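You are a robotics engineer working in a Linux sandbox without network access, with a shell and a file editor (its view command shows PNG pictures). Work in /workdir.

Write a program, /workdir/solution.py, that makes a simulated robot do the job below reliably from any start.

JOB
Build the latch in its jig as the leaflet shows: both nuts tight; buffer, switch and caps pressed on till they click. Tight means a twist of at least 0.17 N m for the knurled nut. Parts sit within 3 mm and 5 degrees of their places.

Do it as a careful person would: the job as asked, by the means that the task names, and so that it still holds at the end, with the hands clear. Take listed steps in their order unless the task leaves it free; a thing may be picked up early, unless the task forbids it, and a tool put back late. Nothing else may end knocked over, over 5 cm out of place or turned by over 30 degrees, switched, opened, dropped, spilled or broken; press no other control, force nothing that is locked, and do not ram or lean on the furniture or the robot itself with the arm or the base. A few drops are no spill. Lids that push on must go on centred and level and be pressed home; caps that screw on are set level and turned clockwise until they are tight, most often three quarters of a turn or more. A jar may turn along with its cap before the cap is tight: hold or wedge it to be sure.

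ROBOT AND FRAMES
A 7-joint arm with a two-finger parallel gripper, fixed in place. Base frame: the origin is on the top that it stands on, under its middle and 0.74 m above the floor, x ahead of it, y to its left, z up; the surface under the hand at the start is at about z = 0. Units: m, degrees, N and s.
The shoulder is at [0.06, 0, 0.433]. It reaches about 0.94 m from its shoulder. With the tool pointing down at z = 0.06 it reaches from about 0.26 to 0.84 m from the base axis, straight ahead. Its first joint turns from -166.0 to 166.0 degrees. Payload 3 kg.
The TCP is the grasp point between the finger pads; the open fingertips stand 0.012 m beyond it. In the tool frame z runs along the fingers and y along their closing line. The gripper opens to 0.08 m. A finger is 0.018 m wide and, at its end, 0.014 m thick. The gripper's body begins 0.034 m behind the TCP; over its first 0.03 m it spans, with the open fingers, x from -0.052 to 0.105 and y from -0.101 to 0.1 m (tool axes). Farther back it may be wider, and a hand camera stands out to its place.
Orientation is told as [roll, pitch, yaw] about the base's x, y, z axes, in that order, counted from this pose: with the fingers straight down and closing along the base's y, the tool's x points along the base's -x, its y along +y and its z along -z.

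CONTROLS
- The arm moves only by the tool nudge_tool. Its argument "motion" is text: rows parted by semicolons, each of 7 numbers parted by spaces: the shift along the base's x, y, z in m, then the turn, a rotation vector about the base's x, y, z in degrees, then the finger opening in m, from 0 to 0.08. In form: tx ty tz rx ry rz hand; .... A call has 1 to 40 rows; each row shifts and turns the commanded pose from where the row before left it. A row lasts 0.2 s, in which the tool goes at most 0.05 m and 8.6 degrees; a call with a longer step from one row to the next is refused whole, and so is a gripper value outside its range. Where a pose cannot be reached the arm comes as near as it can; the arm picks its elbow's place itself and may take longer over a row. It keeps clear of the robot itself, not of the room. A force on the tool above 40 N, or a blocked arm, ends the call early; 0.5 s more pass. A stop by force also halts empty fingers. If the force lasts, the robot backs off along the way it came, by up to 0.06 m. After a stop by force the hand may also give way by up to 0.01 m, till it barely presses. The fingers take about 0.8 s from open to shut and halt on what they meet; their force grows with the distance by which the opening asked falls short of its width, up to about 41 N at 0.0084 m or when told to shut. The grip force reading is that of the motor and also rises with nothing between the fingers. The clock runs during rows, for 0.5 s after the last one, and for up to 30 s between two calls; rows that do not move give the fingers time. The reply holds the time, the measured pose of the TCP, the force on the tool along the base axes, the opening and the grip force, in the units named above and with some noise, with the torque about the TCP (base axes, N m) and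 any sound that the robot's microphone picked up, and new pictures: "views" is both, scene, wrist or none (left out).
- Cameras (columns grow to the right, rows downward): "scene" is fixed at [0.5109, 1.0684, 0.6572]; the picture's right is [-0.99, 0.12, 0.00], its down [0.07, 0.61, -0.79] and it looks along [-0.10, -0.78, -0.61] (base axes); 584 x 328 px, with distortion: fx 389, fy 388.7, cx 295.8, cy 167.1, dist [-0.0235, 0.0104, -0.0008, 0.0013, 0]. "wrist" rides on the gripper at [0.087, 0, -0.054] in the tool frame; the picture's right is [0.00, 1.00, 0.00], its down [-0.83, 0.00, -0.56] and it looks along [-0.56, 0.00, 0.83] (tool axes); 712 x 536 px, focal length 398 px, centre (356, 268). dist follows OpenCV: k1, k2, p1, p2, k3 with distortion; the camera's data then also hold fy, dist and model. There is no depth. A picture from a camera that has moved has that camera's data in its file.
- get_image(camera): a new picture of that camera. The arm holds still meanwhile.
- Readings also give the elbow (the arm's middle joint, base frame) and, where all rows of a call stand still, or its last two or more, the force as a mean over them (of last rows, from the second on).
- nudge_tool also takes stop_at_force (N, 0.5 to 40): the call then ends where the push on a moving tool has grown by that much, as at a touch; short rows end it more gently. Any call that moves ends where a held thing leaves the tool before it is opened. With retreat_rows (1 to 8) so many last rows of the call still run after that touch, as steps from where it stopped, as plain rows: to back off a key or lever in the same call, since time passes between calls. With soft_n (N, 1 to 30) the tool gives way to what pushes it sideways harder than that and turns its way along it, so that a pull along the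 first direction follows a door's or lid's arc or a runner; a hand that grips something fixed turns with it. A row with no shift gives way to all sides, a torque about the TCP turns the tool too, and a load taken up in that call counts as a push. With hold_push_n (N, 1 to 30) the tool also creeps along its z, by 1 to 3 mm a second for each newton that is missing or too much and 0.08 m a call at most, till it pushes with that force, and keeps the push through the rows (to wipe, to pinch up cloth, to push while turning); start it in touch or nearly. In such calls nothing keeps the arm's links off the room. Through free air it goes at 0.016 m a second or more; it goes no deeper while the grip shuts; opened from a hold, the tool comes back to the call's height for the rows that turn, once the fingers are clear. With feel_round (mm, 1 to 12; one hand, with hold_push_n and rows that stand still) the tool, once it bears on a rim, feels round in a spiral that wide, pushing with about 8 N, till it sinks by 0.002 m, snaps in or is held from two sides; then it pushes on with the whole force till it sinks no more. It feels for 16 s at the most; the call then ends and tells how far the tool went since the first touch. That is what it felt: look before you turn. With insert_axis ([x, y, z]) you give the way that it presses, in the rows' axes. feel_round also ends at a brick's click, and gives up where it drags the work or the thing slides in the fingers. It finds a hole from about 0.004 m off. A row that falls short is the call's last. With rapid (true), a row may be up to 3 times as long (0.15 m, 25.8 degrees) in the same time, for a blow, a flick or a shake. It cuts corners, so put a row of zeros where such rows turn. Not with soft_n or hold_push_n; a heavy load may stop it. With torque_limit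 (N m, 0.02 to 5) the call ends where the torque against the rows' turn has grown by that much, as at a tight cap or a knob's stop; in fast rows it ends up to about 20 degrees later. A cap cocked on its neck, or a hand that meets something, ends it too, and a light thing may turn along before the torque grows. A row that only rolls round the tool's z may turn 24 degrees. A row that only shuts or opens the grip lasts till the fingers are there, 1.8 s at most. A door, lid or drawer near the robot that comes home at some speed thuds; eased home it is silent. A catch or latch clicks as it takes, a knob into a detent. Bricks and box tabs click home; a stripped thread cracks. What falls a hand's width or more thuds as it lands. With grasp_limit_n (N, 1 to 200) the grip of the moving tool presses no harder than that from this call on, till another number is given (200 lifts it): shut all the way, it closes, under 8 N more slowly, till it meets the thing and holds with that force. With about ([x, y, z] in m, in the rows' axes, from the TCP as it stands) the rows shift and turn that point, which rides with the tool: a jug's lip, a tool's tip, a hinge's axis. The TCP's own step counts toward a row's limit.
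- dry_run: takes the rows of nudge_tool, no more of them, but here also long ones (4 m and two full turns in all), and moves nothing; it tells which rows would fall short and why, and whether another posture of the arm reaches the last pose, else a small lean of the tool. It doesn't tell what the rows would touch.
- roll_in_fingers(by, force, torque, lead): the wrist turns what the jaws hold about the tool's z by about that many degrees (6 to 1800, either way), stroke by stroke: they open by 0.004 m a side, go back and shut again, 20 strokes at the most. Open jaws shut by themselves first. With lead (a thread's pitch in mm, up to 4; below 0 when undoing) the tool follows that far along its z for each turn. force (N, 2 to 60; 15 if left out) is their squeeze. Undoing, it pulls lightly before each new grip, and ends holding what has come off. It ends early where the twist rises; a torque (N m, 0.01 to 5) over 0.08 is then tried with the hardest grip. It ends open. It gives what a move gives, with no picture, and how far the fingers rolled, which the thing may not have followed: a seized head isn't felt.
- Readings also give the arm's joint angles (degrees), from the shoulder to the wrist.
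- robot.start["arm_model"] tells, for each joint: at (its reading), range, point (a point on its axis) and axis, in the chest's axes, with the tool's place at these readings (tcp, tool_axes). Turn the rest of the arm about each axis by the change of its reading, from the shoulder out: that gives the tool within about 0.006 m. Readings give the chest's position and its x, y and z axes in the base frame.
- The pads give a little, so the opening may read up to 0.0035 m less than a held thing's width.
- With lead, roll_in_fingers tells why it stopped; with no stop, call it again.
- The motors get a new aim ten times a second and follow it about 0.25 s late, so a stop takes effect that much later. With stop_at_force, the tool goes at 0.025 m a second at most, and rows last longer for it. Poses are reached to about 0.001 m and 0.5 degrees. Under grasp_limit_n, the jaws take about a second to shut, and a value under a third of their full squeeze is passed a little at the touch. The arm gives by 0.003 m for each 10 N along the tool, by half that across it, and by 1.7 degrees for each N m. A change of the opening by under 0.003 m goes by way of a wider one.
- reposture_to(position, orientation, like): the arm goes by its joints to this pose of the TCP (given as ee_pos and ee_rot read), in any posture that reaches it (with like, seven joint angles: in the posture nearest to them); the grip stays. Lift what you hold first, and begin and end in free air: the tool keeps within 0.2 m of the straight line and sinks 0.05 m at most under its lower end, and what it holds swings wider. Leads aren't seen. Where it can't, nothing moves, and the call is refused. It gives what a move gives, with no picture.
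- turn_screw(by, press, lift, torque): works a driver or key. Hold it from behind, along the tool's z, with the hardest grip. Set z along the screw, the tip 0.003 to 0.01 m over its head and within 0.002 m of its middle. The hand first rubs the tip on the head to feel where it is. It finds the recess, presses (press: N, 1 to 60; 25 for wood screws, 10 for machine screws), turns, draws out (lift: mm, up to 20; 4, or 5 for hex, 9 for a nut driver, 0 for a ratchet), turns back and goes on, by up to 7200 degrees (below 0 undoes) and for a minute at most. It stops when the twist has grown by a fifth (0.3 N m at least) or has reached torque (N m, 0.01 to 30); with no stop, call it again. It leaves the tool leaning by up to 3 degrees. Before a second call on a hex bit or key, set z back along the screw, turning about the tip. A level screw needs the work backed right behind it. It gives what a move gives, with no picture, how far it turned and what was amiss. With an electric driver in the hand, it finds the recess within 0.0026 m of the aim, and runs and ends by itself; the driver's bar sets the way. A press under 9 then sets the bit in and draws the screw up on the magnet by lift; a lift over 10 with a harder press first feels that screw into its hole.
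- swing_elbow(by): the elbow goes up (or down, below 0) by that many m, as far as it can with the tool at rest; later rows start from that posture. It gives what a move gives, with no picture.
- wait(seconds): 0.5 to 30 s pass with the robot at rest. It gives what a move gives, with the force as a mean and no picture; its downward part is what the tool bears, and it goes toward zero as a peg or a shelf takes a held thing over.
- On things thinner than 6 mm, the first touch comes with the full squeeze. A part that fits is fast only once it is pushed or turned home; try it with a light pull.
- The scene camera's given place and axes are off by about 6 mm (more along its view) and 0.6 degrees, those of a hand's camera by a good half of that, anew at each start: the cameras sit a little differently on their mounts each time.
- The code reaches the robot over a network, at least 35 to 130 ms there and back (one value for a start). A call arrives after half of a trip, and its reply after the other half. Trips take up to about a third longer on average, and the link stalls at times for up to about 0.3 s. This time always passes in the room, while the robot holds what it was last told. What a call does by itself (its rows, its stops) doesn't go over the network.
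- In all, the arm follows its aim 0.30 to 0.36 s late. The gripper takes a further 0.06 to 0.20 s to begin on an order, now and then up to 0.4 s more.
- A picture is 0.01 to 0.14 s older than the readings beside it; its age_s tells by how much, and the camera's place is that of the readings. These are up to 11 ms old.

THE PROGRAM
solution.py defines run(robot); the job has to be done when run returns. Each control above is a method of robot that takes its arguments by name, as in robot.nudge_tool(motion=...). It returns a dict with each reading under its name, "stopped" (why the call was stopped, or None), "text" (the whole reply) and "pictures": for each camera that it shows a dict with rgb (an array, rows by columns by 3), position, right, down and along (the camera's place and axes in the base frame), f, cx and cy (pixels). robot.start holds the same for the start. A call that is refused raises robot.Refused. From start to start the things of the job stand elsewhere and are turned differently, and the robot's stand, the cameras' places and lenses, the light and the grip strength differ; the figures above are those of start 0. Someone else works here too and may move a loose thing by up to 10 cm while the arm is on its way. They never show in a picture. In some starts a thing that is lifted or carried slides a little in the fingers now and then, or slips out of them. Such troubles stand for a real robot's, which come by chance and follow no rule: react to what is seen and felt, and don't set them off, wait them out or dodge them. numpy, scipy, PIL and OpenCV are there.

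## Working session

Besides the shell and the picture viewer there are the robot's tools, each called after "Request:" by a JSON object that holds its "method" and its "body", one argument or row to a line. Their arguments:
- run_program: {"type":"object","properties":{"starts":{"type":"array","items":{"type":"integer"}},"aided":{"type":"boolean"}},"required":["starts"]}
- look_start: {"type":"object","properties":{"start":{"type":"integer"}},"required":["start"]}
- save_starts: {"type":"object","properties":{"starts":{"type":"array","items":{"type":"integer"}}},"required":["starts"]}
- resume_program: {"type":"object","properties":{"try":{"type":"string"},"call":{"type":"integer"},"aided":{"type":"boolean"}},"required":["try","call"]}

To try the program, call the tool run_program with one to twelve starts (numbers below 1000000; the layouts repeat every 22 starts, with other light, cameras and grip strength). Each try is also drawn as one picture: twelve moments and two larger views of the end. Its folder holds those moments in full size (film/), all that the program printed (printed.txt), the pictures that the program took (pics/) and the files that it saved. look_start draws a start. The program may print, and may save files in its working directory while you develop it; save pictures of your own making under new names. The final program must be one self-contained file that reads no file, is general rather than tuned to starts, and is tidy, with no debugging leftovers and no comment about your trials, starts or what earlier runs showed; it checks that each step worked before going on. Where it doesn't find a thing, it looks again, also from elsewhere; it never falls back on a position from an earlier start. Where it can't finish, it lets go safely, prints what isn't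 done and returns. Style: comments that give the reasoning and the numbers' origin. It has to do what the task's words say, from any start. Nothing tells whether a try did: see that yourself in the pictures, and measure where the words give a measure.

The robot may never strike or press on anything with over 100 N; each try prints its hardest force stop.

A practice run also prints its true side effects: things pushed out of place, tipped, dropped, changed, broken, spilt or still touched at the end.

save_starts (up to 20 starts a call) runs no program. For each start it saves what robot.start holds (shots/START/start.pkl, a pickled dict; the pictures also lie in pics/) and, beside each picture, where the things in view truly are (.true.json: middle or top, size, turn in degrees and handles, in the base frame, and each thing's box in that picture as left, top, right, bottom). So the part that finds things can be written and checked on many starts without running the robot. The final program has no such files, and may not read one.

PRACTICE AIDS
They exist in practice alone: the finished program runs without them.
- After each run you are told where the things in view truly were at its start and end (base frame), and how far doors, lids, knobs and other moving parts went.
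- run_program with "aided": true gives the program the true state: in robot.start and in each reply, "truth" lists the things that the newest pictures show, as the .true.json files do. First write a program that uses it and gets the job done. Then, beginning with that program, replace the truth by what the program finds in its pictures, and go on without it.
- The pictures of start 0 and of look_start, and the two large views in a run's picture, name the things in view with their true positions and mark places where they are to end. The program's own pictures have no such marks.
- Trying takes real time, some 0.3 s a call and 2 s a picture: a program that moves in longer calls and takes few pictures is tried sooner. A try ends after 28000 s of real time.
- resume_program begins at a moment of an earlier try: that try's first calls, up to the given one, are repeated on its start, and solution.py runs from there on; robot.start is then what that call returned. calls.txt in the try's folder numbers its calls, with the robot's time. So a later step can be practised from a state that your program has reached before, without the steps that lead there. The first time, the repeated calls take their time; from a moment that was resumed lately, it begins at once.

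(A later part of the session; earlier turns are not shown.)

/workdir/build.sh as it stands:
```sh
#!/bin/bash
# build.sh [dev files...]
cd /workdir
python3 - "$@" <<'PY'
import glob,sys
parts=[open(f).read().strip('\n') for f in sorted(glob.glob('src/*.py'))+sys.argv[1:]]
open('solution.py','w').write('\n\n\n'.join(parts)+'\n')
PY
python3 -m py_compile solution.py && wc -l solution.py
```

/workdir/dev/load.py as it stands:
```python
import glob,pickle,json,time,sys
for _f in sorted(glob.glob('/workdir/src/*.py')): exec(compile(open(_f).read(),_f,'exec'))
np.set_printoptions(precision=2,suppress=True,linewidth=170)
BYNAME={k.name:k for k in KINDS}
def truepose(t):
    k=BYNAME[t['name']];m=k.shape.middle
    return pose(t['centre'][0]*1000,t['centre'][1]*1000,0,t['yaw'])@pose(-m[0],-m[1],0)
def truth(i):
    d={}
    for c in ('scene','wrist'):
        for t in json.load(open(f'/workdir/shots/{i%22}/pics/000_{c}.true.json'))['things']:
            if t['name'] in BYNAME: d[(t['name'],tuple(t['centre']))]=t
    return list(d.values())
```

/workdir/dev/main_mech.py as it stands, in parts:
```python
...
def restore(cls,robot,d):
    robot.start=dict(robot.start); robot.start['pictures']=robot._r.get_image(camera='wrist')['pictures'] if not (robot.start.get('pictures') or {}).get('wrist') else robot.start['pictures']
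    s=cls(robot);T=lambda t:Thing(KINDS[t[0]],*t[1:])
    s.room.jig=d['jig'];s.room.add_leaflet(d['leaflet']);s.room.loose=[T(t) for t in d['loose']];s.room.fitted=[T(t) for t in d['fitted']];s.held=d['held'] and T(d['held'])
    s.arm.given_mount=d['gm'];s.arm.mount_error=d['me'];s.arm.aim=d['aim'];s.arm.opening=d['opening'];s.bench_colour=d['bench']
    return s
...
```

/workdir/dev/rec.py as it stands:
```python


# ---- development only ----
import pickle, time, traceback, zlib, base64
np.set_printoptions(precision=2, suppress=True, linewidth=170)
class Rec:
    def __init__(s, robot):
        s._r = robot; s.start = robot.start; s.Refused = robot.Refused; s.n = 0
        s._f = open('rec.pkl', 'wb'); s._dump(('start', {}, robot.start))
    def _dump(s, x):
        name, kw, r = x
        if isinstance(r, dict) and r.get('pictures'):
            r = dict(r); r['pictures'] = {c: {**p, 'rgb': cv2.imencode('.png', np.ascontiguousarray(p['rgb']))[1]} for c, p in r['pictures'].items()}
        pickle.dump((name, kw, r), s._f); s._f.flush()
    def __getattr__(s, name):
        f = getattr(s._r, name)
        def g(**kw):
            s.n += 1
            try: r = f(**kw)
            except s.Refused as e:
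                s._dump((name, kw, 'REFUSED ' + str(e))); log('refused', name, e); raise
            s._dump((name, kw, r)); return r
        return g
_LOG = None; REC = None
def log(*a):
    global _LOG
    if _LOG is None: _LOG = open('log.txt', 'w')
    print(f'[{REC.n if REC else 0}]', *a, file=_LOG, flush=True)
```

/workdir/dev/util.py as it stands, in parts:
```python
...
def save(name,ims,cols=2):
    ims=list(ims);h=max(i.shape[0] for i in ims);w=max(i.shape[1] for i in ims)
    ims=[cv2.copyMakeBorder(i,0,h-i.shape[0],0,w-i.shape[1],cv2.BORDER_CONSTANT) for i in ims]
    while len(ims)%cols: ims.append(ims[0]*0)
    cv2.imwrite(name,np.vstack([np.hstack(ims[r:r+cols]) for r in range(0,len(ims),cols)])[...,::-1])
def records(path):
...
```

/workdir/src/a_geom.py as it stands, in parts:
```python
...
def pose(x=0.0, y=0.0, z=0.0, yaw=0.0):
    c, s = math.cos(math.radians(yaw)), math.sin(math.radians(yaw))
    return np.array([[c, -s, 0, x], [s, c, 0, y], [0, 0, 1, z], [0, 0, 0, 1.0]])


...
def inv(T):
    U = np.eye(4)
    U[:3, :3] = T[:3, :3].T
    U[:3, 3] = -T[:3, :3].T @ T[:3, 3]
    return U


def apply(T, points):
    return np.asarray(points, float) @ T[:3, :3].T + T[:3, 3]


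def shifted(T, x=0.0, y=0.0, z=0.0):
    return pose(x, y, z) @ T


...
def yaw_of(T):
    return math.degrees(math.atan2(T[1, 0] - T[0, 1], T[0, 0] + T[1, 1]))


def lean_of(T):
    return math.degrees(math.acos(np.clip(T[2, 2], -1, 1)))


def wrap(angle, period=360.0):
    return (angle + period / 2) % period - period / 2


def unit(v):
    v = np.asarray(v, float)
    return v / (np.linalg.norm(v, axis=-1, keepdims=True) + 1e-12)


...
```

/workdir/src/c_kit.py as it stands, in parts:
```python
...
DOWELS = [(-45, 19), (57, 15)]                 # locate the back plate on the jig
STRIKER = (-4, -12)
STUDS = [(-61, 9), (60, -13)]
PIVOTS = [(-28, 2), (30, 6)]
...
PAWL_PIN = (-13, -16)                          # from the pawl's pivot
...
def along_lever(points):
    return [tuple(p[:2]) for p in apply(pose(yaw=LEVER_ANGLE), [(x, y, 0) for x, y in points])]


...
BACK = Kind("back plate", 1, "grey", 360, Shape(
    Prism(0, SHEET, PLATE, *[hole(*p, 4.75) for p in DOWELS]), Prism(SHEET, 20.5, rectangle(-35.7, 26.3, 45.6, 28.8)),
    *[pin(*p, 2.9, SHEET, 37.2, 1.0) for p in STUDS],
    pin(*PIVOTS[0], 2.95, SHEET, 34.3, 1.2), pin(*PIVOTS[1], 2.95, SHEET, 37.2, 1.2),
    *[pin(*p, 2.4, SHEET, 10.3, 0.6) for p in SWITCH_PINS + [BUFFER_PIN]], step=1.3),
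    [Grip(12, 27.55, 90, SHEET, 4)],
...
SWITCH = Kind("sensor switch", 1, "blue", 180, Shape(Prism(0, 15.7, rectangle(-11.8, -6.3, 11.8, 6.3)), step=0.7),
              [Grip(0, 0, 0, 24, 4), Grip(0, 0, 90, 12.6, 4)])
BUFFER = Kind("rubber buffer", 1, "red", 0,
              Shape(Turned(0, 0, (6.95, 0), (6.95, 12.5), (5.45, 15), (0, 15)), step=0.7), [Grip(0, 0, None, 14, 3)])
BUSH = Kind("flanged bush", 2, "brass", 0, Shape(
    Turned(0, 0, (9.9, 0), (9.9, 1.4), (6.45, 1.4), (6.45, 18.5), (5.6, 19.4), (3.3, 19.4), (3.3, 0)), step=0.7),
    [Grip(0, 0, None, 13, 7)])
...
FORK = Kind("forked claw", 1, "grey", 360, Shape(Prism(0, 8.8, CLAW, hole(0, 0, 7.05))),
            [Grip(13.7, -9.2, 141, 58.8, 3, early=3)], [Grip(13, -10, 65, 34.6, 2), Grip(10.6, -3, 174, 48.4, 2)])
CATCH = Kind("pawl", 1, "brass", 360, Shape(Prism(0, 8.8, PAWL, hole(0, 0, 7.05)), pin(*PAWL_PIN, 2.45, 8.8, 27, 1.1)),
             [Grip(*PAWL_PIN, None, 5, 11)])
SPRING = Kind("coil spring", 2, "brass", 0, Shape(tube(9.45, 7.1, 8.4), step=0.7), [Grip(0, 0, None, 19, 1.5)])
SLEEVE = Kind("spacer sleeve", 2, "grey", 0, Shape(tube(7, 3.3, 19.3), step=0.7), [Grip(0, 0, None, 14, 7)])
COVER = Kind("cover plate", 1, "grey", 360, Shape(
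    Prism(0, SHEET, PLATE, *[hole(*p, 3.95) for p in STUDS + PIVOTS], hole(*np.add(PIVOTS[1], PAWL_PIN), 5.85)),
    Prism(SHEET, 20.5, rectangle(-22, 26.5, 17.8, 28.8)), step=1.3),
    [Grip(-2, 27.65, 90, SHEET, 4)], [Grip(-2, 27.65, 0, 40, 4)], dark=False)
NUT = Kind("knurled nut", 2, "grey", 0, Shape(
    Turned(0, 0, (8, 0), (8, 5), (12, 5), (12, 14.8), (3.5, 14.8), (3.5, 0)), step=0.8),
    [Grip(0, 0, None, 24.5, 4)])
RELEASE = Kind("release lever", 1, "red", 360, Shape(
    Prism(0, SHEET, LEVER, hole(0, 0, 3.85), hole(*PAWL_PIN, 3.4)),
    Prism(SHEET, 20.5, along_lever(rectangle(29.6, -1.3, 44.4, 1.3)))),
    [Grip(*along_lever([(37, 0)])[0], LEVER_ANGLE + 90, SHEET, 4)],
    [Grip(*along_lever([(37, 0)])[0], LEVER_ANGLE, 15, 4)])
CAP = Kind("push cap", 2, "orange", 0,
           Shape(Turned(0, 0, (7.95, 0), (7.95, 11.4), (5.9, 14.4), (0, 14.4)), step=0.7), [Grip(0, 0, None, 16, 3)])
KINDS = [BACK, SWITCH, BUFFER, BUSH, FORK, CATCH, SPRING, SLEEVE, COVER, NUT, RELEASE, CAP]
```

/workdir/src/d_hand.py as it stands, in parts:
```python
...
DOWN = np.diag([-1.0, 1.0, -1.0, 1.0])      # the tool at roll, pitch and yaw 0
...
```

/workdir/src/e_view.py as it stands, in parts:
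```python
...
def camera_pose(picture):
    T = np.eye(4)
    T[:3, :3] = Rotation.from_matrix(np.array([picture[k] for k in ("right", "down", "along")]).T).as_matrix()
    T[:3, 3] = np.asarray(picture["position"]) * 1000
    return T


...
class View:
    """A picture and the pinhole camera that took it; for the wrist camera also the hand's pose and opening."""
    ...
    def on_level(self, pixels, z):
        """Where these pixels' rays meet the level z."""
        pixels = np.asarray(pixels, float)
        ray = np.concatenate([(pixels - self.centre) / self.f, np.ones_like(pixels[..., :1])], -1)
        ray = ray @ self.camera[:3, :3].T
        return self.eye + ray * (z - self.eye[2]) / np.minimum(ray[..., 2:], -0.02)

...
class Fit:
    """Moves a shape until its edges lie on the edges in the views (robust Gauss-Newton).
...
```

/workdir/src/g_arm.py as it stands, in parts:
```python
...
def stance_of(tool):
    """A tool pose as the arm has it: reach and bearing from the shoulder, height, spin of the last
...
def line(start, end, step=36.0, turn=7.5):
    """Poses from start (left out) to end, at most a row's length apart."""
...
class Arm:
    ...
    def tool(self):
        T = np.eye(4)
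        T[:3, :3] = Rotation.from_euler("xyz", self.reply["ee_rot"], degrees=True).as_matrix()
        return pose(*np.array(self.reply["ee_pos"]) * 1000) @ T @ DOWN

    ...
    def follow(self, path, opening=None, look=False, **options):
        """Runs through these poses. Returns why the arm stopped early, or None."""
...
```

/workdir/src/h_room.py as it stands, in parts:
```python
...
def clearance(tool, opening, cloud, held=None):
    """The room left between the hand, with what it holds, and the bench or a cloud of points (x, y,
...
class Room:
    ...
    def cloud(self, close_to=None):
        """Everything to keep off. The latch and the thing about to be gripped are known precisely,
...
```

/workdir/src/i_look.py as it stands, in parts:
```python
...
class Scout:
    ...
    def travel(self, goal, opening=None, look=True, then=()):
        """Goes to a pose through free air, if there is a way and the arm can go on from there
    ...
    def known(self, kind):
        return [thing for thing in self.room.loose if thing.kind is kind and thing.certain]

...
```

View /workdir/pics/m1.png

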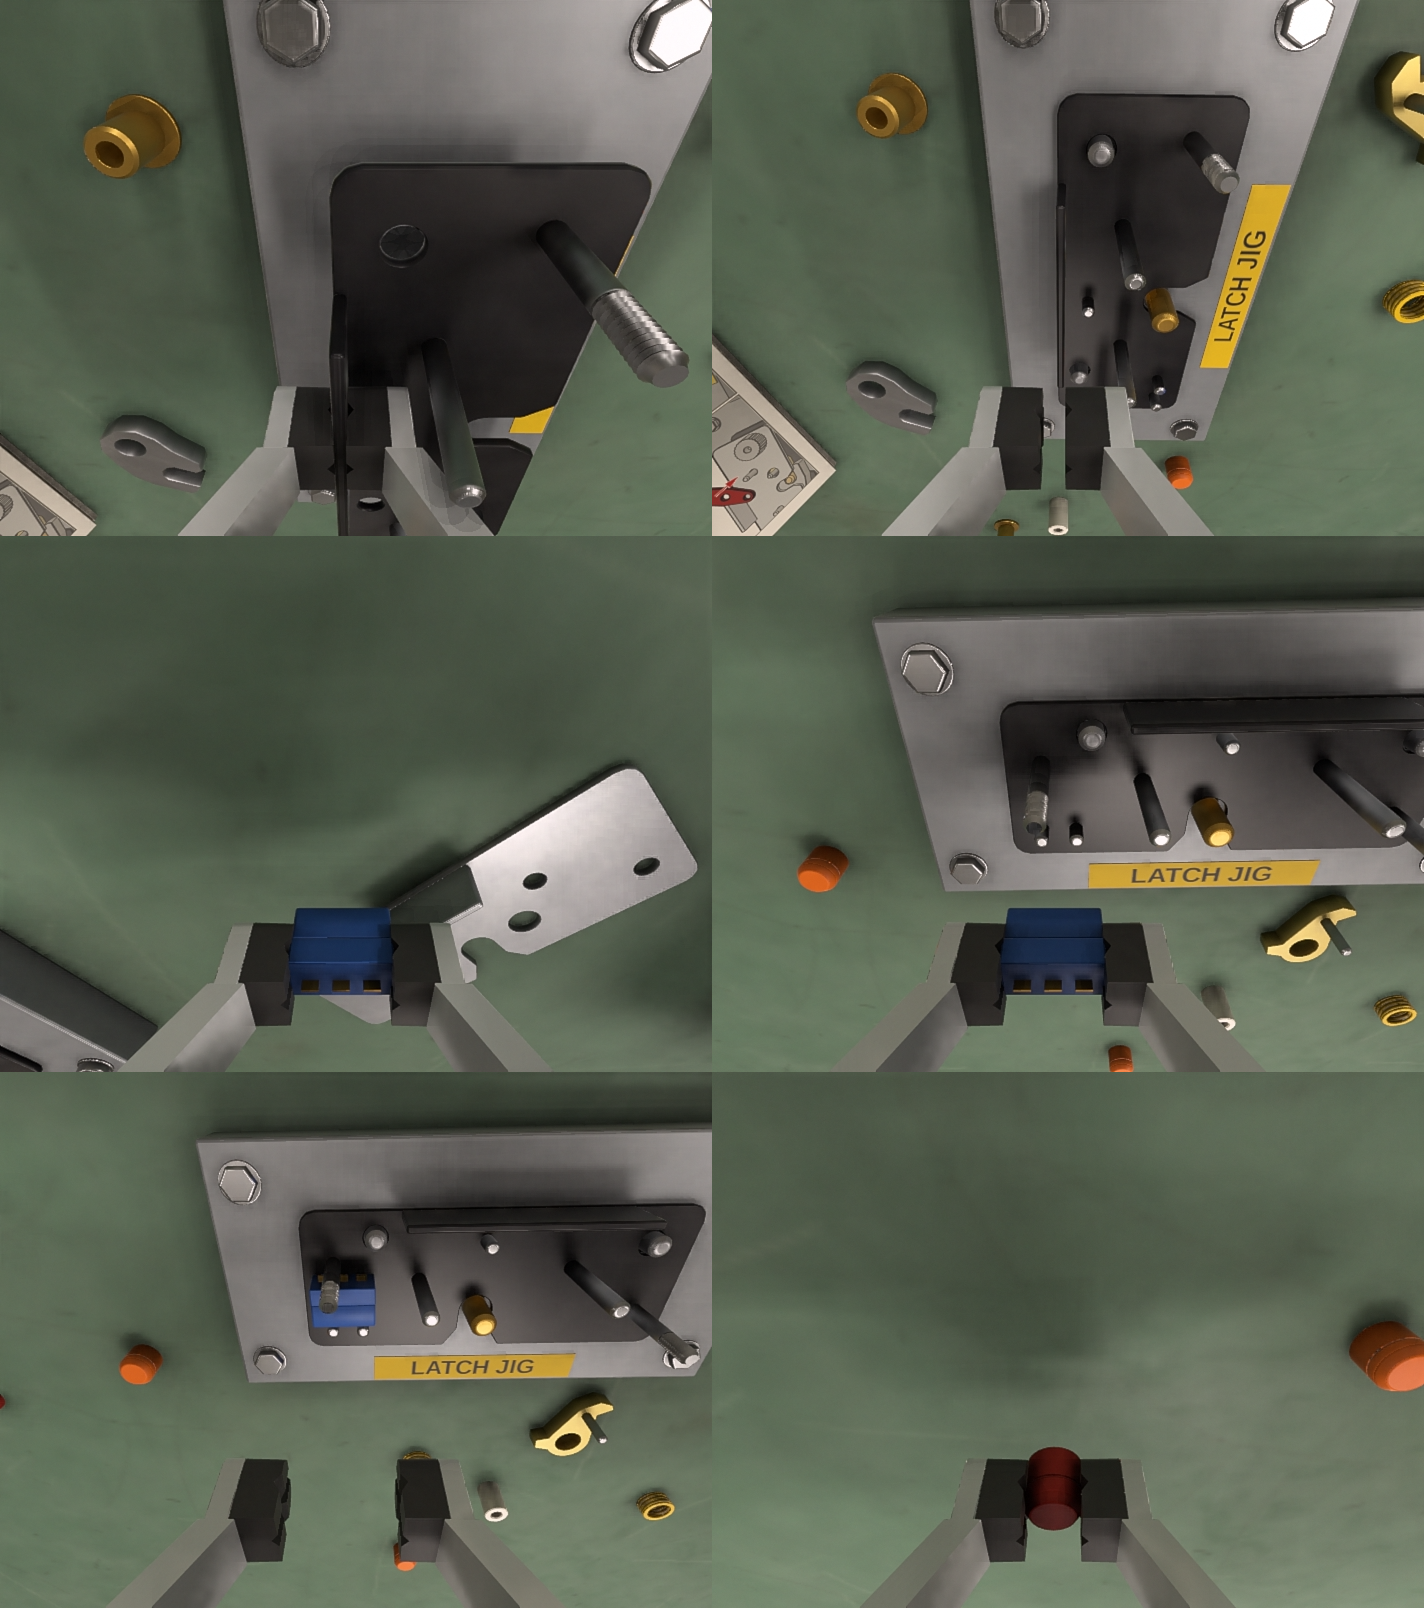

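```bash
cd /workdir; cat > dev/mk_state.py <<'E'
import pickle,sys,base64,zlib
run,call=sys.argv[1],int(sys.argv[2])
S=[]
with open(f'runs/{run}/states.pkl','rb') as f:
    while True:
        try: S.append(pickle.load(f))
        except EOFError: break
print([(n,t) for n,t,_ in S])
d=[s for n,t,s in S if n==call][-1]
open('dev/state.py','w').write(f'STATE=pickle.loads(zlib.decompress(base64.b64decode({base64.b64encode(zlib.compress(pickle.dumps(d)))!r})))\n')
E
python3 dev/mk_state.py 012_start0 53
head -c 1500 shots/0/pics/000_wrist.true.json; echo
cat > dev/x1.py <<'E'
def tr(reply,names):
    for t in reply.get('truth') or []:
        if t['name'] in names: log('   truth',{k:v for k,v in t.items() if k not in('box','size')})
def txt(arm): return [l for l in arm.reply['text'].split('\n') if not l.startswith(('ee_','force','wrist','grip','grasp','joint','elbow','chest','time'))]
def run(robot):
    global REC
    REC = robot = Rec(robot)
    s=restore(Handler,robot,STATE);arm=s.arm
    arm.follow([shifted(arm.aim,z=2)],look=True)
    tr(arm.reply,('sensor switch','back plate','jig','latch jig'))
    log([t['name'] for t in arm.reply['truth']])
    log('tool',arm.tool[:3,3],'held',apply(arm.tool@s.held.at,SWITCH.shape.middle),yaw_of(arm.tool@s.held.at),'plate',s.room.fitted[0].middle,yaw_of(s.room.fitted[0].at),'goal',apply(s.room.fitted[0].at,(-56,-17,2.5)))
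    st=arm.follow([arm.aim]*3,hold_push_n=15,feel_round=3,look=True)
    log(st,arm.tool[:3,3],arm.reply['force'],txt(arm),arm.reply['time'])
    tr(arm.reply,('sensor switch','back plate'))
    arm.aim=arm.tool
    st=arm.follow([arm.aim]*10,hold_push_n=28,look=True)
    log(st,arm.tool[:3,3],arm.reply['force'],txt(arm),arm.reply['time'])
    tr(arm.reply,('sensor switch','back plate'))
    log(list(arm.reply))
E
./build.sh dev/rec.py dev/main_mech.py dev/state.py dev/x1.py
```

```text
[(25, 'survey'), (38, 'back plate'), (53, 'press'), (63, 'sensor switch')]
{"time_s": 0.0, "things": [{"name": "back plate", "centre": [0.457, 0.548, 0.019], "size": [0.146, 0.058, 0.037], "yaw": -99.0, "tilt": 0, "foot_top_z": [0.0, 0.037]}, {"name": "forked claw", "centre": [0.63, 0.275, 0.005], "size": [0.052, 0.043, 0.009], "yaw": 109.0, "tilt": 0, "foot_top_z": [0.0, 0.009], "box": [697, 269, 712, 298]}, {"name": "pawl", "centre": [0.362, 0.32, 0.014], "size": [0.045, 0.034, 0.027], "yaw": 72.0, "tilt": 0, "foot_top_z": [0.0, 0.027]}, {"name": "flanged bush", "centre": [0.711, 0.427, 0.01], "size": [0.02, 0.02, 0.02], "yaw": 153.0, "tilt": 0, "foot_top_z": [0.0, 0.02]}, {"name": "coil spring", "centre": [0.399, 0.403, 0.004], "size": [0.019, 0.019, 0.009], "yaw": 165.0, "tilt": 0, "foot_top_z": [0.0, 0.009]}, {"name": "spacer sleeve", "centre": [0.346, 0.387, 0.01], "size": [0.014, 0.014, 0.02], "yaw": 52.0, "tilt": 0, "foot_top_z": [0.0, 0.02]}, {"name": "flanged bush", "centre": [0.495, 0.191, 0.01], "size": [0.02, 0.02, 0.02], "yaw": -69.0, "tilt": 0, "foot_top_z": [0.0, 0.02], "box": [695, 140, 712, 164]}, {"name": "coil spring", "centre": [0.255, 0.319, 0.004], "size": [0.019, 0.019, 0.009], "yaw": 179.0, "tilt": 0, "foot_top_z": [0.0, 0.009]}, {"name": "spacer sleeve", "centre":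 [0.654, 0.429, 0.01], "size": [0.014, 0.014, 0.02], "yaw": 69.0, "tilt": 0, "foot_top_z": [0.0, 0.02]}, {"name": "cover plate", "centre": [0.259, 0.149, 0.01], "size": [0.146, 0.058, 0.02], "yaw": -121.0, "tilt": 0, "foot_top_z": [0.0, 0.02]}, {"name": "release le
1378 solution.py
```

Request:
{"method": "resume_program", "body": {
  "try": "012_start0",
  "call": 53,
  "aided": true
}}

```text
start 0: the program ran to its end; ended at 112 s after 4 calls; force stops 0; side effects: latch switch is still touched; picture: runs/013_start0/film.png
truly, at the start (base frame, m): back plate middle [0.457, 0.548, 0.019], turned -99.0 degrees; forked claw middle [0.63, 0.275, 0.005], turned 109.0 degrees; pawl middle [0.362, 0.32, 0.014], turned 72.0 degrees; flanged bush middle [0.711, 0.427, 0.01], turned 153.0 degrees; coil spring middle [0.399, 0.403, 0.004], turned 165.0 degrees; spacer sleeve middle [0.346, 0.387, 0.01], turned 52.0 degrees; flanged bush middle [0.495, 0.191, 0.01], turned -69.0 degrees; coil spring middle [0.255, 0.319, 0.004], turned 179.0 degrees; spacer sleeve middle [0.654, 0.429, 0.01], turned 69.0 degrees; cover plate middle [0.259, 0.149, 0.01], turned -121.0 degrees; release lever middle [0.263, -0.15, 0.011], turned 120.0 degrees; rubber buffer middle [0.607, 0.53, 0.008], turned 52.0 degrees; sensor switch middle [0.405, 0.137, 0.008], turned -166.0 degrees; knurled nut middle [0.442, 0.086, 0.008], turned -173.0 degrees; push cap middle [0.559, 0.445, 0.007], turned -55.0 degrees; knurled nut middle [0.388, 0.001, 0.008], turned -128.0 degrees
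truly, at the end (base frame, m): back plate middle [0.481, 0.297, 0.039], turned -135.0 degrees; forked claw middle [0.63, 0.275, 0.005], turned 109.0 degrees; pawl middle [0.362, 0.32, 0.014], turned 72.0 degrees; flanged bush middle [0.711, 0.427, 0.01], turned 153.0 degrees; coil spring middle [0.399, 0.403, 0.004], turned 165.0 degrees; spacer sleeve middle [0.346, 0.387, 0.01], turned 52.0 degrees; coil spring middle [0.255, 0.319, 0.004], turned 179.0 degrees; spacer sleeve middle [0.654, 0.429, 0.01], turned 69.0 degrees; cover plate middle [0.259, 0.149, 0.01], turned -121.0 degrees; release lever middle [0.263, -0.15, 0.011], turned 120.0 degrees; rubber buffer middle [0.607, 0.53, 0.008], turned 52.0 degrees; sensor switch middle [0.508, 0.349, 0.031], turned -137.0 degrees; push cap middle [0.559, 0.445, 0.007], turned -55.0 degrees; knurled nut middle [0.388, 0.001, 0.008], turned -128.0 degrees; push cap middle [0.333, 0.474, 0.007], turned -152.0 degrees; leaflet middle [0.69, 0.06, 0.133], turned -123.0 degrees
```

```bash
cd /workdir; cat runs/013_start0/log.txt; cat > /tmp/a.py <<'E'
exec(open('/workdir/dev/util.py').read())
R=records('runs/013_start0')
ims=[cv2.resize(r['pictures']['wrist']['rgb'][200:500,200:500],None,fx=2,fy=2,interpolation=cv2.INTER_CUBIC) for n,kw,r in R if isinstance(r,dict) and r.get('pictures')]
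save('pics/m2.png',ims[-3:],3)
E
python3 /tmp/a.py
```

```text
[1]    truth {'name': 'back plate', 'centre': [0.48, 0.297, 0.039], 'yaw': -135.0, 'tilt': 0, 'foot_top_z': [0.02, 0.057]}
[1]    truth {'name': 'sensor switch', 'centre': [0.51, 0.348, 0.041], 'yaw': -136.0, 'tilt': 1, 'foot_top_z': [0.033, 0.049]}
[1] ['back plate', 'forked claw', 'pawl', 'flanged bush', 'coil spring', 'spacer sleeve', 'flanged bush', 'coil spring', 'spacer sleeve', 'cover plate', 'release lever', 'rubber buffer', 'sensor switch', 'knurled nut', 'push cap', 'knurled nut']
[1] tool [509.5 348.7  49.4] held [509.18 348.95  40.86] 44.880970709035736 plate [480.62 297.12  38.6 ] -135.0194598090404 goal [508.22 348.73  22.5 ]
[2] stopped in row 5: it sank and bears again, or is held from two sides; the commanded pose is now the measured one [507.6 349.1  39.4] [0.4, -0.2, 1.6] ['mean force: [-0.07, -0.41, 8.01]', 'the tool went since the first touch: [-0.002, 0.0002, -0.0078]', 'heard: snap', 'stopped in row 5: it sank and bears again, or is held from two sides; the commanded pose is now the measured one'] 108.8
[2]    truth {'name': 'back plate', 'centre': [0.481, 0.297, 0.039], 'yaw': -135.0, 'tilt': 0, 'foot_top_z': [0.02, 0.057]}
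[2]    truth {'name': 'sensor switch', 'centre': [0.508, 0.349, 0.031], 'yaw': -137.0, 'tilt': 0, 'foot_top_z': [0.023, 0.039]}
[3] None [508.1 349.2  39.3] [-8.7, -6.5, 28.5] ['mean force: [-8.03, -7.32, 25.72]'] 111.9
[3]    truth {'name': 'back plate', 'centre': [0.481, 0.297, 0.039], 'yaw': -135.0, 'tilt': 0, 'foot_top_z': [0.02, 0.057]}
[3]    truth {'name': 'sensor switch', 'centre': [0.508, 0.349, 0.031], 'yaw': -137.0, 'tilt': 0, 'foot_top_z': [0.023, 0.039]}
[3] ['stopped', 'text', 'time', 'ee_pos', 'ee_rot', 'force', 'mean force', 'wrist_torque', 'grip_width', 'grasp_force', 'joint angles', 'elbow', "joints allow a turn about the tool's z of", 'chest position', 'chest axes', 'truth', 'pictures']
```

View /workdir/pics/m2.png

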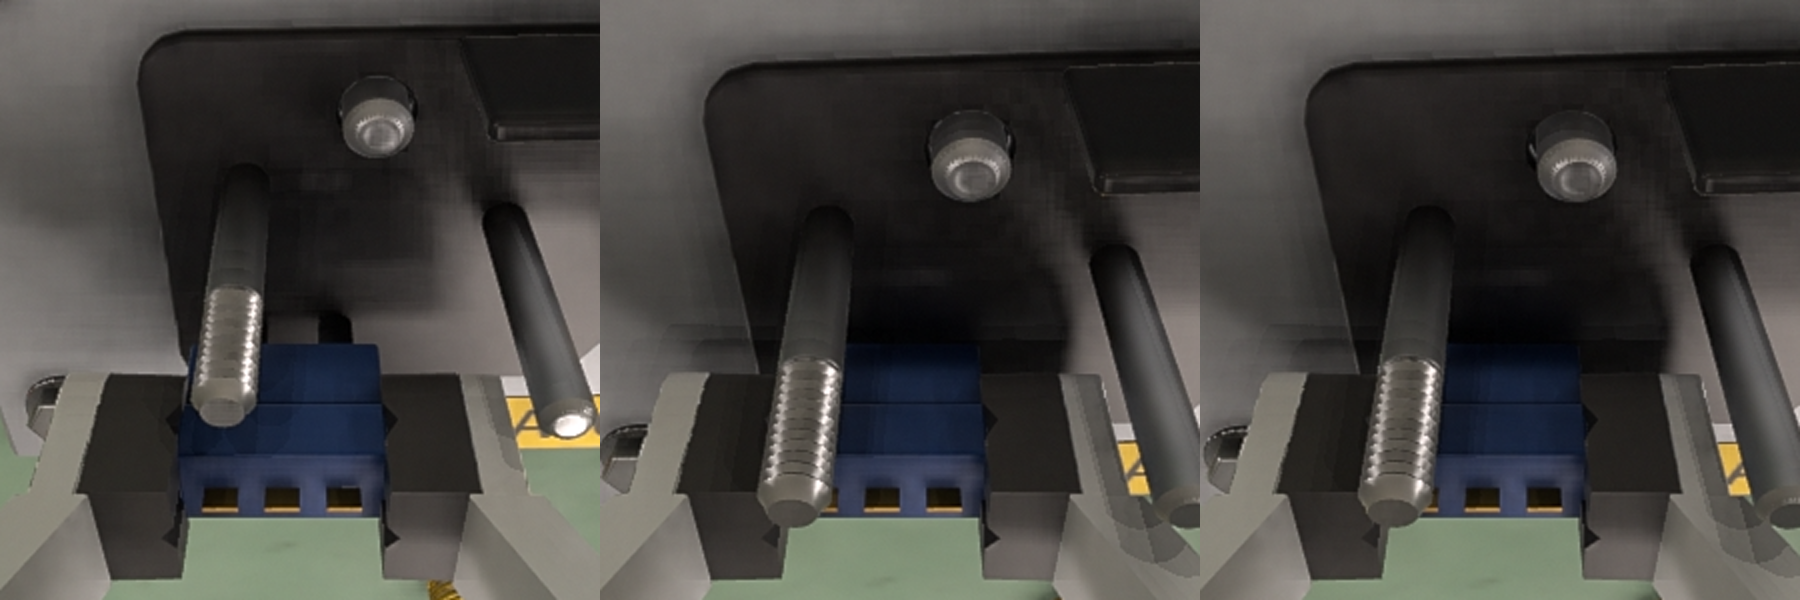

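```bash
cd /workdir; python3 dev/mk_state.py 012_start0 25
cat > dev/x2.py <<'E'
def txt(arm): return [l for l in arm.reply['text'].split('\n') if not l.startswith(('ee_','force','wrist','grip','grasp','joint','elbow','chest','time'))]
def probe(s,name,p,yaw=None):
    arm=s.arm
    for spin in ((0,90,45,135,-45) if yaw is None else (None,)):
        b=stance_of(pose(*p)@DOWN)[1]
        tool=pose(p[0],p[1],p[2]+12+3,b+spin if yaw is None else yaw)@DOWN
        if clearance(tool,0,s.room.cloud())>0 and s.travel(tool,0,look=False): break
    else:
        log(name,'no');return
    arm.follow(line(arm.aim,shifted(arm.aim,z=-6),0.5),stop_at_force=2)
    z1=arm.tool[2,3]-12
    arm.follow([arm.aim]*8,hold_push_n=2);z2=arm.tool[2,3]-12;f2=arm.reply['mean force'][2]
    log(name,'model',p[2],'touch',round(z1,2),round(z2,2),f2,'lean',round(lean_of(arm.tool@DOWN),2))
    arm.aim=tool;arm.follow([shifted(tool,z=8),shifted(tool,z=25)])
    arm.aim=arm.tool;arm.follow(line(arm.aim,shifted(tool,z=45)))
def run(robot):
    global REC
    REC = robot = Rec(robot)
    s=restore(Handler,robot,STATE);arm=s.arm;J=pose(*s.room.jig[:2,3],0,yaw_of(s.room.jig))
    arm.follow([arm.aim],0)
    for n,p in (('bench',(0,-80,0)),('bench',(140,0,0)),('bench',(-140,0,0)),('deck',(-75,0,20)),('deck',(25,-25,20)),('striker',(*STRIKER,37)),('dowel',(*DOWELS[0],29))):
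        probe(s,n,apply(J,p))
    spots={BACK:[(*STUDS[0],37.2),(*PIVOTS[0],34.3),(*PIVOTS[1],37.2),(0,27.5,20.5)],COVER:[(45,0,2.5),(0,27.5,20.5)],CATCH:[(*PAWL_PIN,27)],FORK:[(10,-10,8.8)],RELEASE:[(*along_lever([(37,0)])[0],20.5),(-6,-8,2.5)]}
    for k in KINDS:
        t=max(s.known(k),key=lambda t:t.trust)
        for p in spots.get(k,[(0,0,k.shape.high[2])]): probe(s,k.name,apply(t.at,p))
E
./build.sh dev/rec.py dev/main_mech.py dev/state.py dev/x2.py
```

```text
[(25, 'survey'), (38, 'back plate'), (53, 'press'), (63, 'sensor switch')]
1384 solution.py
```

Request:
{"method": "resume_program", "body": {
  "try": "012_start0",
  "call": 25
}}

```text
start 0: the program ran to its end; ended at 275 s after 151 calls; force stops 0; side effects: none; picture: runs/014_start0/film.png
truly, at the start (base frame, m): back plate middle [0.457, 0.548, 0.019], turned -99.0 degrees; forked claw middle [0.63, 0.275, 0.005], turned 109.0 degrees; pawl middle [0.362, 0.32, 0.014], turned 72.0 degrees; flanged bush middle [0.711, 0.427, 0.01], turned 153.0 degrees; coil spring middle [0.399, 0.403, 0.004], turned 165.0 degrees; spacer sleeve middle [0.346, 0.387, 0.01], turned 52.0 degrees; flanged bush middle [0.495, 0.191, 0.01], turned -69.0 degrees; coil spring middle [0.255, 0.319, 0.004], turned 179.0 degrees; spacer sleeve middle [0.654, 0.429, 0.01], turned 69.0 degrees; cover plate middle [0.259, 0.149, 0.01], turned -121.0 degrees; release lever middle [0.263, -0.15, 0.011], turned 120.0 degrees; rubber buffer middle [0.607, 0.53, 0.008], turned 52.0 degrees; sensor switch middle [0.405, 0.137, 0.008], turned -166.0 degrees; knurled nut middle [0.442, 0.086, 0.008], turned -173.0 degrees; push cap middle [0.559, 0.445, 0.007], turned -55.0 degrees; knurled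 nut middle [0.388, 0.001, 0.008], turned -128.0 degrees
truly, at the end (base frame, m): back plate middle [0.457, 0.549, 0.019], turned -99.0 degrees; forked claw middle [0.63, 0.275, 0.005], turned 109.0 degrees; pawl middle [0.362, 0.32, 0.014], turned 72.0 degrees; flanged bush middle [0.711, 0.427, 0.01], turned 153.0 degrees; coil spring middle [0.399, 0.403, 0.004], turned 165.0 degrees; spacer sleeve middle [0.346, 0.387, 0.01], turned 52.0 degrees; flanged bush middle [0.495, 0.191, 0.01], turned -69.0 degrees; coil spring middle [0.255, 0.319, 0.004], turned 179.0 degrees; spacer sleeve middle [0.654, 0.429, 0.01], turned 69.0 degrees; cover plate middle [0.259, 0.15, 0.01], turned -121.0 degrees; release lever middle [0.264, -0.15, 0.011], turned 120.0 degrees; rubber buffer middle [0.607, 0.53, 0.008], turned 52.0 degrees; sensor switch middle [0.313, 0.127, 0.008], turned -167.0 degrees; knurled nut middle [0.442, 0.086, 0.008], turned -173.0 degrees; push cap middle [0.559, 0.445, 0.007], turned -55.0 degrees; push cap middle [0.333, 0.474, 0.007], turned -152.0 degrees
```

```bash
cd /workdir; cat runs/014_start0/log.txt
```

```text
[6] bench model 0.0 touch 0.3 0.4 1.73 lean 0.1
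[12] bench model 0.0 touch 0.4 0.3 2.29 lean 0.1
[18] bench model 0.0 touch 0.5 0.4 2.24 lean 0.1
[24] deck model 20.0 touch 20.4 20.4 1.81 lean 0.14
[30] deck model 20.0 touch 20.4 20.4 1.98 lean 0.14
[36] striker model 37.0 touch 37.4 37.4 2.26 lean 0.1
[42] dowel model 29.0 touch 29.3 29.3 1.73 lean 0.14
[48] back plate model 37.20000010731742 touch 37.7 37.7 1.89 lean 0.2
[54] back plate model 34.30000008321821 touch 34.6 34.6 2.24 lean 0.1
[60] back plate model 37.20000003241769 touch 37.9 37.9 2.28 lean 0.22
[66] back plate model 20.50000004648605 touch 21.3 21.3 2.37 lean 0.0
[72] sensor switch model 15.70000000791855 touch 13.3 7.6 -0.29 lean 0.1
[78] rubber buffer model 14.999999997588212 touch 15.1 15.1 2.22 lean 0.28
[84] flanged bush model 19.39999999534985 touch 19.9 19.9 1.8 lean 0.14
[90] forked claw model 8.800000028005988 touch 9.5 9.5 1.74 lean 0.3
[96] pawl model 26.99999998966691 touch 27.2 27.2 1.79 lean 0.1
[102] coil spring model 8.399999993658232 touch 9.1 9.1 2.08 lean 0.28
[109] spacer sleeve model 19.29999998923318 touch 20.5 20.4 2.33 lean 0.32
[115] cover plate model 2.500000093797179 touch 3.4 3.2 2.55 lean 0.1
[121] cover plate model 20.500000020377122 touch 20.4 20.3 2.24 lean 0.22
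[127] knurled nut model 14.800000000542543 touch 15.1 15.1 2.4 lean 0.2
[129] release lever no
[133] release lever model 2.500000006449565 touch 3.5 3.4 2.41 lean 0.2
[149] push cap model 14.400000007416313 touch 14.8 14.8 2.24 lean 0.32
```

```bash
cd /workdir; cat dev/shapefit.py; ls runs; for r in runs/0*; do echo $r $(ls $r/pics 2>/dev/null | wc -l) $(ls $r | grep pkl); done; ls pics | head -100
```

```text
import sys; sys.path.insert(0,'/workdir/dev')
exec(open('/workdir/src/a_geom.py').read());exec(open('/workdir/src/b_shape.py').read())
Z0=float(sys.argv[1])
from meas import campose,proj,search,pickle
np.set_printoptions(precision=2,suppress=True,linewidth=170)
cal=np.load('/workdir/dev/cal0c.npy')
L=pickle.load(open('/workdir/runs/005_start0/views0.pkl','rb'))+pickle.load(open('/workdir/runs/006_start0/views1.pkl','rb'))
def shapefit(name,build,P0,T0,views=None,Rs=(4,3,2,1.5,1.5),turn=True,fix=(),step=0.7):
    views=[l['pic'] for l in L if l['name']==name] if views is None else views
    keys=[k for k in P0 if k not in fix];sizes=[np.size(P0[k]) for k in keys]
    x0=np.r_[T0,np.concatenate([np.ravel(P0[k]) for k in keys])].astype(float);x=x0+np.random.RandomState(0).randn(len(x0))*1e-2
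    def unpack(x):
        d=dict(P0);i=3
        for k,n in zip(keys,sizes): d[k]=x[i:i+n].reshape(np.shape(P0[k])) if np.ndim(P0[k]) else x[i];i+=n
        return d
    def pts(x): return apply(pose(x[0],x[1],Z0,x[2]),np.vstack([s.edges(step) for s in build(**unpack(x))])[:,:3])
    imgs=[cv2.GaussianBlur(v['rgb'].astype(np.float32),(0,0),0.7) for v in views]
    for R in Rs:
        S=Shape(*build(**unpack(x)),step=step);T=pose(x[0],x[1],Z0,x[2]);X=pts(x)
        D=[]
        for j in range(len(x)):
            e=np.eye(len(x))[j]*1e-5;Y=pts(x+e)
            D.append((Y-X)/1e-5 if Y.shape==X.shape else (X-pts(x-e))/1e-5)
        D=np.array(D);J=[];r=[];ov=[]
        for v,img in zip(views,imgs):
            Rc,t=campose(v,cal);k,outl=S.seen_edges(apply(inv(T),t*1000))
            uv=proj(v,X[k]/1000,cal);tt=unit(proj(v,(X[k]+0.1*S.tangent[k]@T[:3,:3].T)/1000,cal)-uv);nr=np.c_[tt[:,1],-tt[:,0]]
            d,g=search(img,uv,nr,R);ok=(g>6)&(uv[:,0]>4)&(uv[:,0]<707)&(uv[:,1]>4)&(uv[:,1]<531)&~((uv[:,1]>380)&((uv[:,0]<195)|(uv[:,0]>490)))
            c=(X[k]-t*1000)@Rc;G=(v['f']/c[:,2:]*np.c_[nr,-(nr*c[:,:2]).sum(1)/c[:,2]])@Rc.T
            J.append(np.einsum('jnk,nk->nj',D[:,k],G)[ok]);r.append(d[ok]);ov.append((uv,ok))
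        J=np.vstack(J);r=np.concatenate(r);W=np.ones(len(x))*1.0;W[:3]=0.01
        if not turn: W[2]=1e6
        dx=np.zeros(len(x))
        for it in range(8):
            w=1/(1+((r-J@dx)/max(0.4,R/4))**2)
            dx=np.linalg.solve((J.T*w)@J+np.diag(W),(J.T*w)@r+W*(x0-x))
        x=x+dx
    print(name,len(r),'med %.2f'%np.median(np.abs(r)),x[:3],{k:np.round(v,2).tolist() for k,v in unpack(x).items() if k not in fix})
    return x,ov,views
def pin(x,y,r,z0,h,c,ch=None): return Turned(x,y,(r,z0),(r,h-(ch or c)),(r-c,h),(0,h))
def outline(a,b,rc,nx,ny,nr,f):
    return arc(a-rc,-b+rc,rc,-90,0,5)+arc(a-rc,b-rc,rc,0,90,5)+arc(-a+rc,b-rc,rc,90,180,5)+arc(-a+rc,-b+rc,rc,180,270,5)+[(nx-f[0],-b),(nx-nr,f[1])]+arc(nx,ny,nr,180,0,9)+[(nx+nr,f[1]),(nx+f[0],-b)]
if __name__=='__main__':
    shapefit('back',lambda a,b,rc,n,f,t,H,W,S,s,V,v,B,p:[Prism(0,t,outline(a,b,rc,*n,f),*[hole(*h) for h in H]),Prism(t,W[4],rectangle(*W[:4]))]+[pin(*q,s[0],t,s[1],s[2]) for q in S]+[pin(*q,v[0],t,v[1],v[2]) for q in V]+[pin(*q,p[0],t,p[1],p[2]) for q in B],
      dict(a=73.2,b=29.,rc=6.,n=[-4.3,-11.7,6.7],f=[12,-21.],t=3.,H=[[-45.3,19.3,4.7],[57.5,15.3,4.7]],W=[-31,26.2,46,29,18.],S=[[-62,9.5],[60.5,-13]],s=[2.9,37,1.],V=[[-28.5,2.3],[30.2,6.3]],v=[2.9,34,1.],B=[[-4.3,17.7],[-63.2,-17],[-51,-17]],p=[2.5,10,0.8]),[457,548,-99],Rs=(6,5,4,3,2,1.5,1.5))
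    shapefit('cover',lambda a,b,rc,n,f,t,H,W:[Prism(0,t,outline(a,b,rc,*n,f),*[hole(*h) for h in H]),Prism(t,W[4],rectangle(*W[:4]))],
      dict(a=73.2,b=29.,rc=6.,n=[-4.3,-11.7,6.7],f=[12,-21.],t=3.,H=[[-62,9.3,4],[60.5,-13.3,4],[-28.5,2.1,4],[30.2,6.1,4],[17,-10.1,5.8]],W=[-22,26,18,29,20.]),[259,149,-121])
    shapefit('claw',lambda O,t,H:[Prism(0,t,O,hole(*H))],dict(O=[(-26.2,7.3),(-24.2,-2),(-15,-11.5),(-6,-18.8),(4,-21.8),(24,-21.6),(26,-18.8),(26,-13.3),(9.7,-13.3),(6.5,-11),(5.4,-6.7),(6.5,-2.5),(9.7,-0.4),(21,-0.3),(22.7,2.3),(20,8),(5.5,13.2),(-3.5,19.2),(-12.2,21.2),(-21.2,17.2)],t=9.,H=[-12.4,7.2,7.2]),[630,275,109])
    shapefit('pawl',lambda O,t,H,r,p:[Prism(0,t,arc(H[0],H[1],r,0,160,10)+[tuple(o) for o in O],hole(*H)),pin(p[0],p[1],p[2],t,p[3],p[4])],dict(O=[(-13,-10),(-22.3,-10),(-22.3,-13),(-17.5,-17),(-7,-17),(14,-3.5),(21,-5),(23,0.5)],t=9.,H=[5,5.2,7.2],r=11.7,p=[-9,-11.8,2.5,27,0.8]),[362,320,72],Rs=(6,5,4,3,2,1.5,1.5))
    shapefit('lever',lambda t,d,e,r,h,W:[Prism(0,t,arc(-d,0,r[0],98,262,9)+arc(0,0,r[1],262,272,2)+arc(e,0,r[2],272,448,9)+arc(0,0,r[1],88,98,2),hole(0,0,h[0]),hole(-d,0,h[1])),Prism(t,W[4],rectangle(*W[:4]))],dict(t=3.5,d=21.,e=41.,r=[6.3,9,7.],h=[3.9,3.6],W=[30,-1.5,46,1.5,21]),[*apply(pose(263,-150,0,120),[-6.3,-8.2,0])[:2],170.5],views=[L[i]['pic'] for i in (27,28,29)],Rs=(6,5,4,3,2,1.5,1.5))
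    shapefit('switch',lambda a,b,h:[Prism(0,h,rectangle(-a,-b,a,b))],dict(a=12.,b=6.4,h=15.),[405,137,-166])
    for n,c,r,h in (('buffer',[607,530,0],7,15),('cap',[559,445,0],8,14.5)):
        shapefit(n,lambda r,h,c,d:[pin(0,0,r,0,h,c,d)],dict(r=r,h=h,c=1.5,d=2.),c,turn=False)
    shapefit('sleeve',lambda r,h,b:[Turned(0,0,(r,0),(r,h),(b,h),(b,0))],dict(r=7.,h=20.,b=3.4),[654,429,0],turn=False)
    shapefit('spring',lambda r,h,b:[Turned(0,0,(r,0),(r,h),(b,h),(b,0))],dict(r=9.5,h=9.,b=7.2),[399,403,0],turn=False)
    shapefit('bush',lambda R,t,r,h,b,c:[Turned(0,0,(R,0),(R,t),(r,t),(r,h-c),(r-c,h),(b,h),(b,0))],dict(R=10.,t=2.,r=6.3,h=20.,b=3.3,c=0.8),[711,427,0],turn=False)
    shapefit('nut',lambda R,t,r,h,b:[Turned(0,0,(r,0),(r,t),(R,t),(R,h),(b,h),(b,0))],dict(R=12.2,t=4.,r=8.,h=15.,b=3.6),[442,86,0],turn=False)
    shapefit('jig',lambda a,b,h,l,P,p,S,s:[Prism(0,h,rectangle(-a,-b,a,b)),Prism(h,l[4],rectangle(*l[:4]))]+[pin(*q,p[0],h,p[1],p[2]) for q in P]+[pin(*S,s[0],h,s[1],s[2])],dict(a=105.6,b=52.2,h=19.8,l=[-45.5,-50.6,45.3,-37.5,20.9],P=[[-45.3,19.3],[57.5,15.3]],p=[4.2,31,1.5],S=[-4.3,-11.7],s=[5,41,1.5]),[480.66,296.66,224.85],Rs=(6,5,4,3,2,1.5,1.5))
003_start10
004_start0
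005_start0
006_start0
007_start8
008_start8
009_start0
010_start0
010_start5
011_start0
011_start16
011_start2
011_start21
011_start3
011_start8
012_start0
013_start0
014_start0
runs/003_start10 4
runs/004_start0 26
runs/005_start0 82 views0.pkl
runs/006_start0 78 views1.pkl
runs/007_start8 12 hand.pkl
runs/008_start8 4
runs/009_start0 10 held.pkl
runs/010_start0 24 rec.pkl survey.pkl
runs/010_start5 30 rec.pkl survey.pkl
runs/011_start0 48 rec.pkl survey.pkl
runs/011_start16 42 rec.pkl survey.pkl
runs/011_start2 68 rec.pkl survey.pkl
runs/011_start21 62 rec.pkl survey.pkl
runs/011_start3 76 rec.pkl survey.pkl
runs/011_start8 52 rec.pkl survey.pkl
runs/012_start0 58 rec.pkl states.pkl
runs/013_start0 8 rec.pkl
runs/014_start0 2 rec.pkl
m1.png
m2.png
```

```bash
cd /workdir; cat > dev/t_bias.py <<'E'
exec(open('/workdir/dev/util.py').read())
L=pickle.load(open('/workdir/runs/005_start0/views0.pkl','rb'))+pickle.load(open('/workdir/runs/006_start0/views1.pkl','rb'))
st=pickle.load(open('runs/012_start0/states.pkl','rb'))[2]
def mk(p):
    g=camera_pose(p);return View(p,g@st['me'],g@inv(st['gm']),80.)
NAMES=dict(back=BACK,cover=COVER,claw=FORK,pawl=CATCH,lever=RELEASE,switch=SWITCH,buffer=BUFFER,cap=CAP,sleeve=SLEEVE,spring=SPRING,bush=BUSH,nut=NUT)
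def data(n):
    k=NAMES[n];V=[mk(l['pic']) for l in L if l['name']==n]
    V=[v for v in V]
    c=np.mean([v.on_level(v.centre,5) for v in V],0)
    t=min([t for t in st['loose'] if KINDS[t[0]].name==k.name],key=lambda t:np.linalg.norm(t[1][:2,3]-c[:2]))
    return V,t[1]
def test(n,shape=None,Z=0.4,verbose=True):
    k=NAMES[n];shape=shape or k.shape;V,at=data(n);at=pose(*at[:2,3],Z,yaw_of(at))
    sl=(10,10,0,0,0,20 if k.period else 0)
    f=Fit(V,shape,at,sl,reaches=(8,5,3,2,2));out=[]
    for v in V:
        g=Fit([v],shape,f.at,sl,reaches=(4,3,2,2));m=apply(f.at,shape.middle);d=apply(g.at,shape.middle)-m;w=v.eye-m;u=unit(w*(1,1,0))
        out.append((np.linalg.norm(w),np.hypot(*w[:2])/w[2],d@u,np.cross(u,d)[2],wrap(yaw_of(g.at)-yaw_of(f.at)),g.support))
    out=np.array(out);fz=Fit(V,shape,f.at,(10,10,5,0,0,sl[5]),reaches=(3,2,2))
    print(n,len(V),'support %.2f'%f.support,'free z %.2f'%(fz.at[2,3]-Z),'toward cam',out[:,2],'side',out[:,3],'tan',out[:,1], 'dist',out[:,0].round())
if __name__=='__main__':
    for n in NAMES: test(n)
E
python3 dev/t_bias.py
```

```text
back 10 support 0.74 free z 0.28 toward cam [-0.08 -0.08  0.2  -0.17 -0.05  0.19 -0.17 -0.31 -0.43 -0.22] side [-0.02  0.02 -0.21  0.   -0.07 -0.22  0.19 -0.02 -0.15  0.06] tan [0.68 0.69 0.69 0.69 0.69 0.08 0.31 2.19 2.19 2.17] dist [146. 145. 145. 145. 146. 144. 151. 147. 147. 147.]
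cover 6 support 0.63 free z 0.21 toward cam [-0.36 -0.   -0.17 -0.07 -0.09 -0.09] side [ 0.38  0.11 -0.05 -0.08 -0.06 -0.05] tan [0.7  0.72 0.7  0.7  0.7  0.7 ] dist [144. 144. 144. 143. 144. 144.]
claw 4 support 0.74 free z 0.00 toward cam [ 0.03  0.03 -0.04 -0.05] side [-0.05  0.01 -0.1   0.09] tan [0.67 0.67 0.67 0.08] dist [133. 134. 133. 134.]
pawl 5 support 0.84 free z 0.04 toward cam [-0.03  0.06 -0.09 -0.1   0.12] side [-0.08  0.17 -0.13  0.09 -0.  ] tan [0.69 0.69 0.7  0.7  0.08] dist [130. 130. 131. 130. 129.]
lever 4 support 0.82 free z 0.28 toward cam [-0.37 -0.22  0.    0.03] side [ 0.01 -0.07  0.12  0.19] tan [0.61 0.71 0.71 0.08] dist [233. 129. 129. 127.]
switch 9 support 0.90 free z 0.15 toward cam [ 0.03 -0.06  0.08 -0.15  0.07 -0.49 -0.32 -0.03 -0.45] side [-0.11  0.07 -0.2  -0.1   0.03 -0.07 -0.13 -0.05  0.02] tan [0.67 0.67 0.68 0.67 0.07 2.03 2.05 0.68 2.04] dist [133. 132. 133. 134. 134. 123. 123. 123. 123.]
buffer 4 support 0.93 free z 0.11 toward cam [-0.11  0.19 -0.08 -0.6 ] side [ 0.04  0.05 -0.   -0.14] tan [0.67 0.68 0.16 2.6 ] dist [124. 124. 124. 124.]
cap 4 support 0.90 free z 0.18 toward cam [ 0.   -0.07  0.01 -0.56] side [-0.07  0.05 -0.19 -0.08] tan [0.67 0.68 0.17 2.57] dist [124. 124. 124. 124.]
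sleeve 4 support 0.83 free z 0.15 toward cam [ 0.03  0.02 -0.07 -0.94] side [ 0.06  0.03  0.   -0.1 ] tan [0.68 0.68 0.16 2.61] dist [124. 123. 123. 124.]
spring 4 support 0.83 free z 0.11 toward cam [-0.28  0.13 -0.06 -0.18] side [-0.08 -0.05 -0.06 -0.12] tan [0.68 0.68 0.16 2.61] dist [124. 123. 123. 123.]
bush 3 support 0.82 free z 0.06 toward cam [-0.03  0.14 -0.15] side [-0.1   0.   -0.01] tan [0.67 0.16 2.63] dist [124. 124. 123.]
nut 4 support 0.74 free z 0.14 toward cam [-0.04  0.09 -0.13 -0.47] side [-0.12  0.03 -0.03 -0.06] tan [0.68 0.68 0.16 2.6 ] dist [124. 124. 124. 123.]
```

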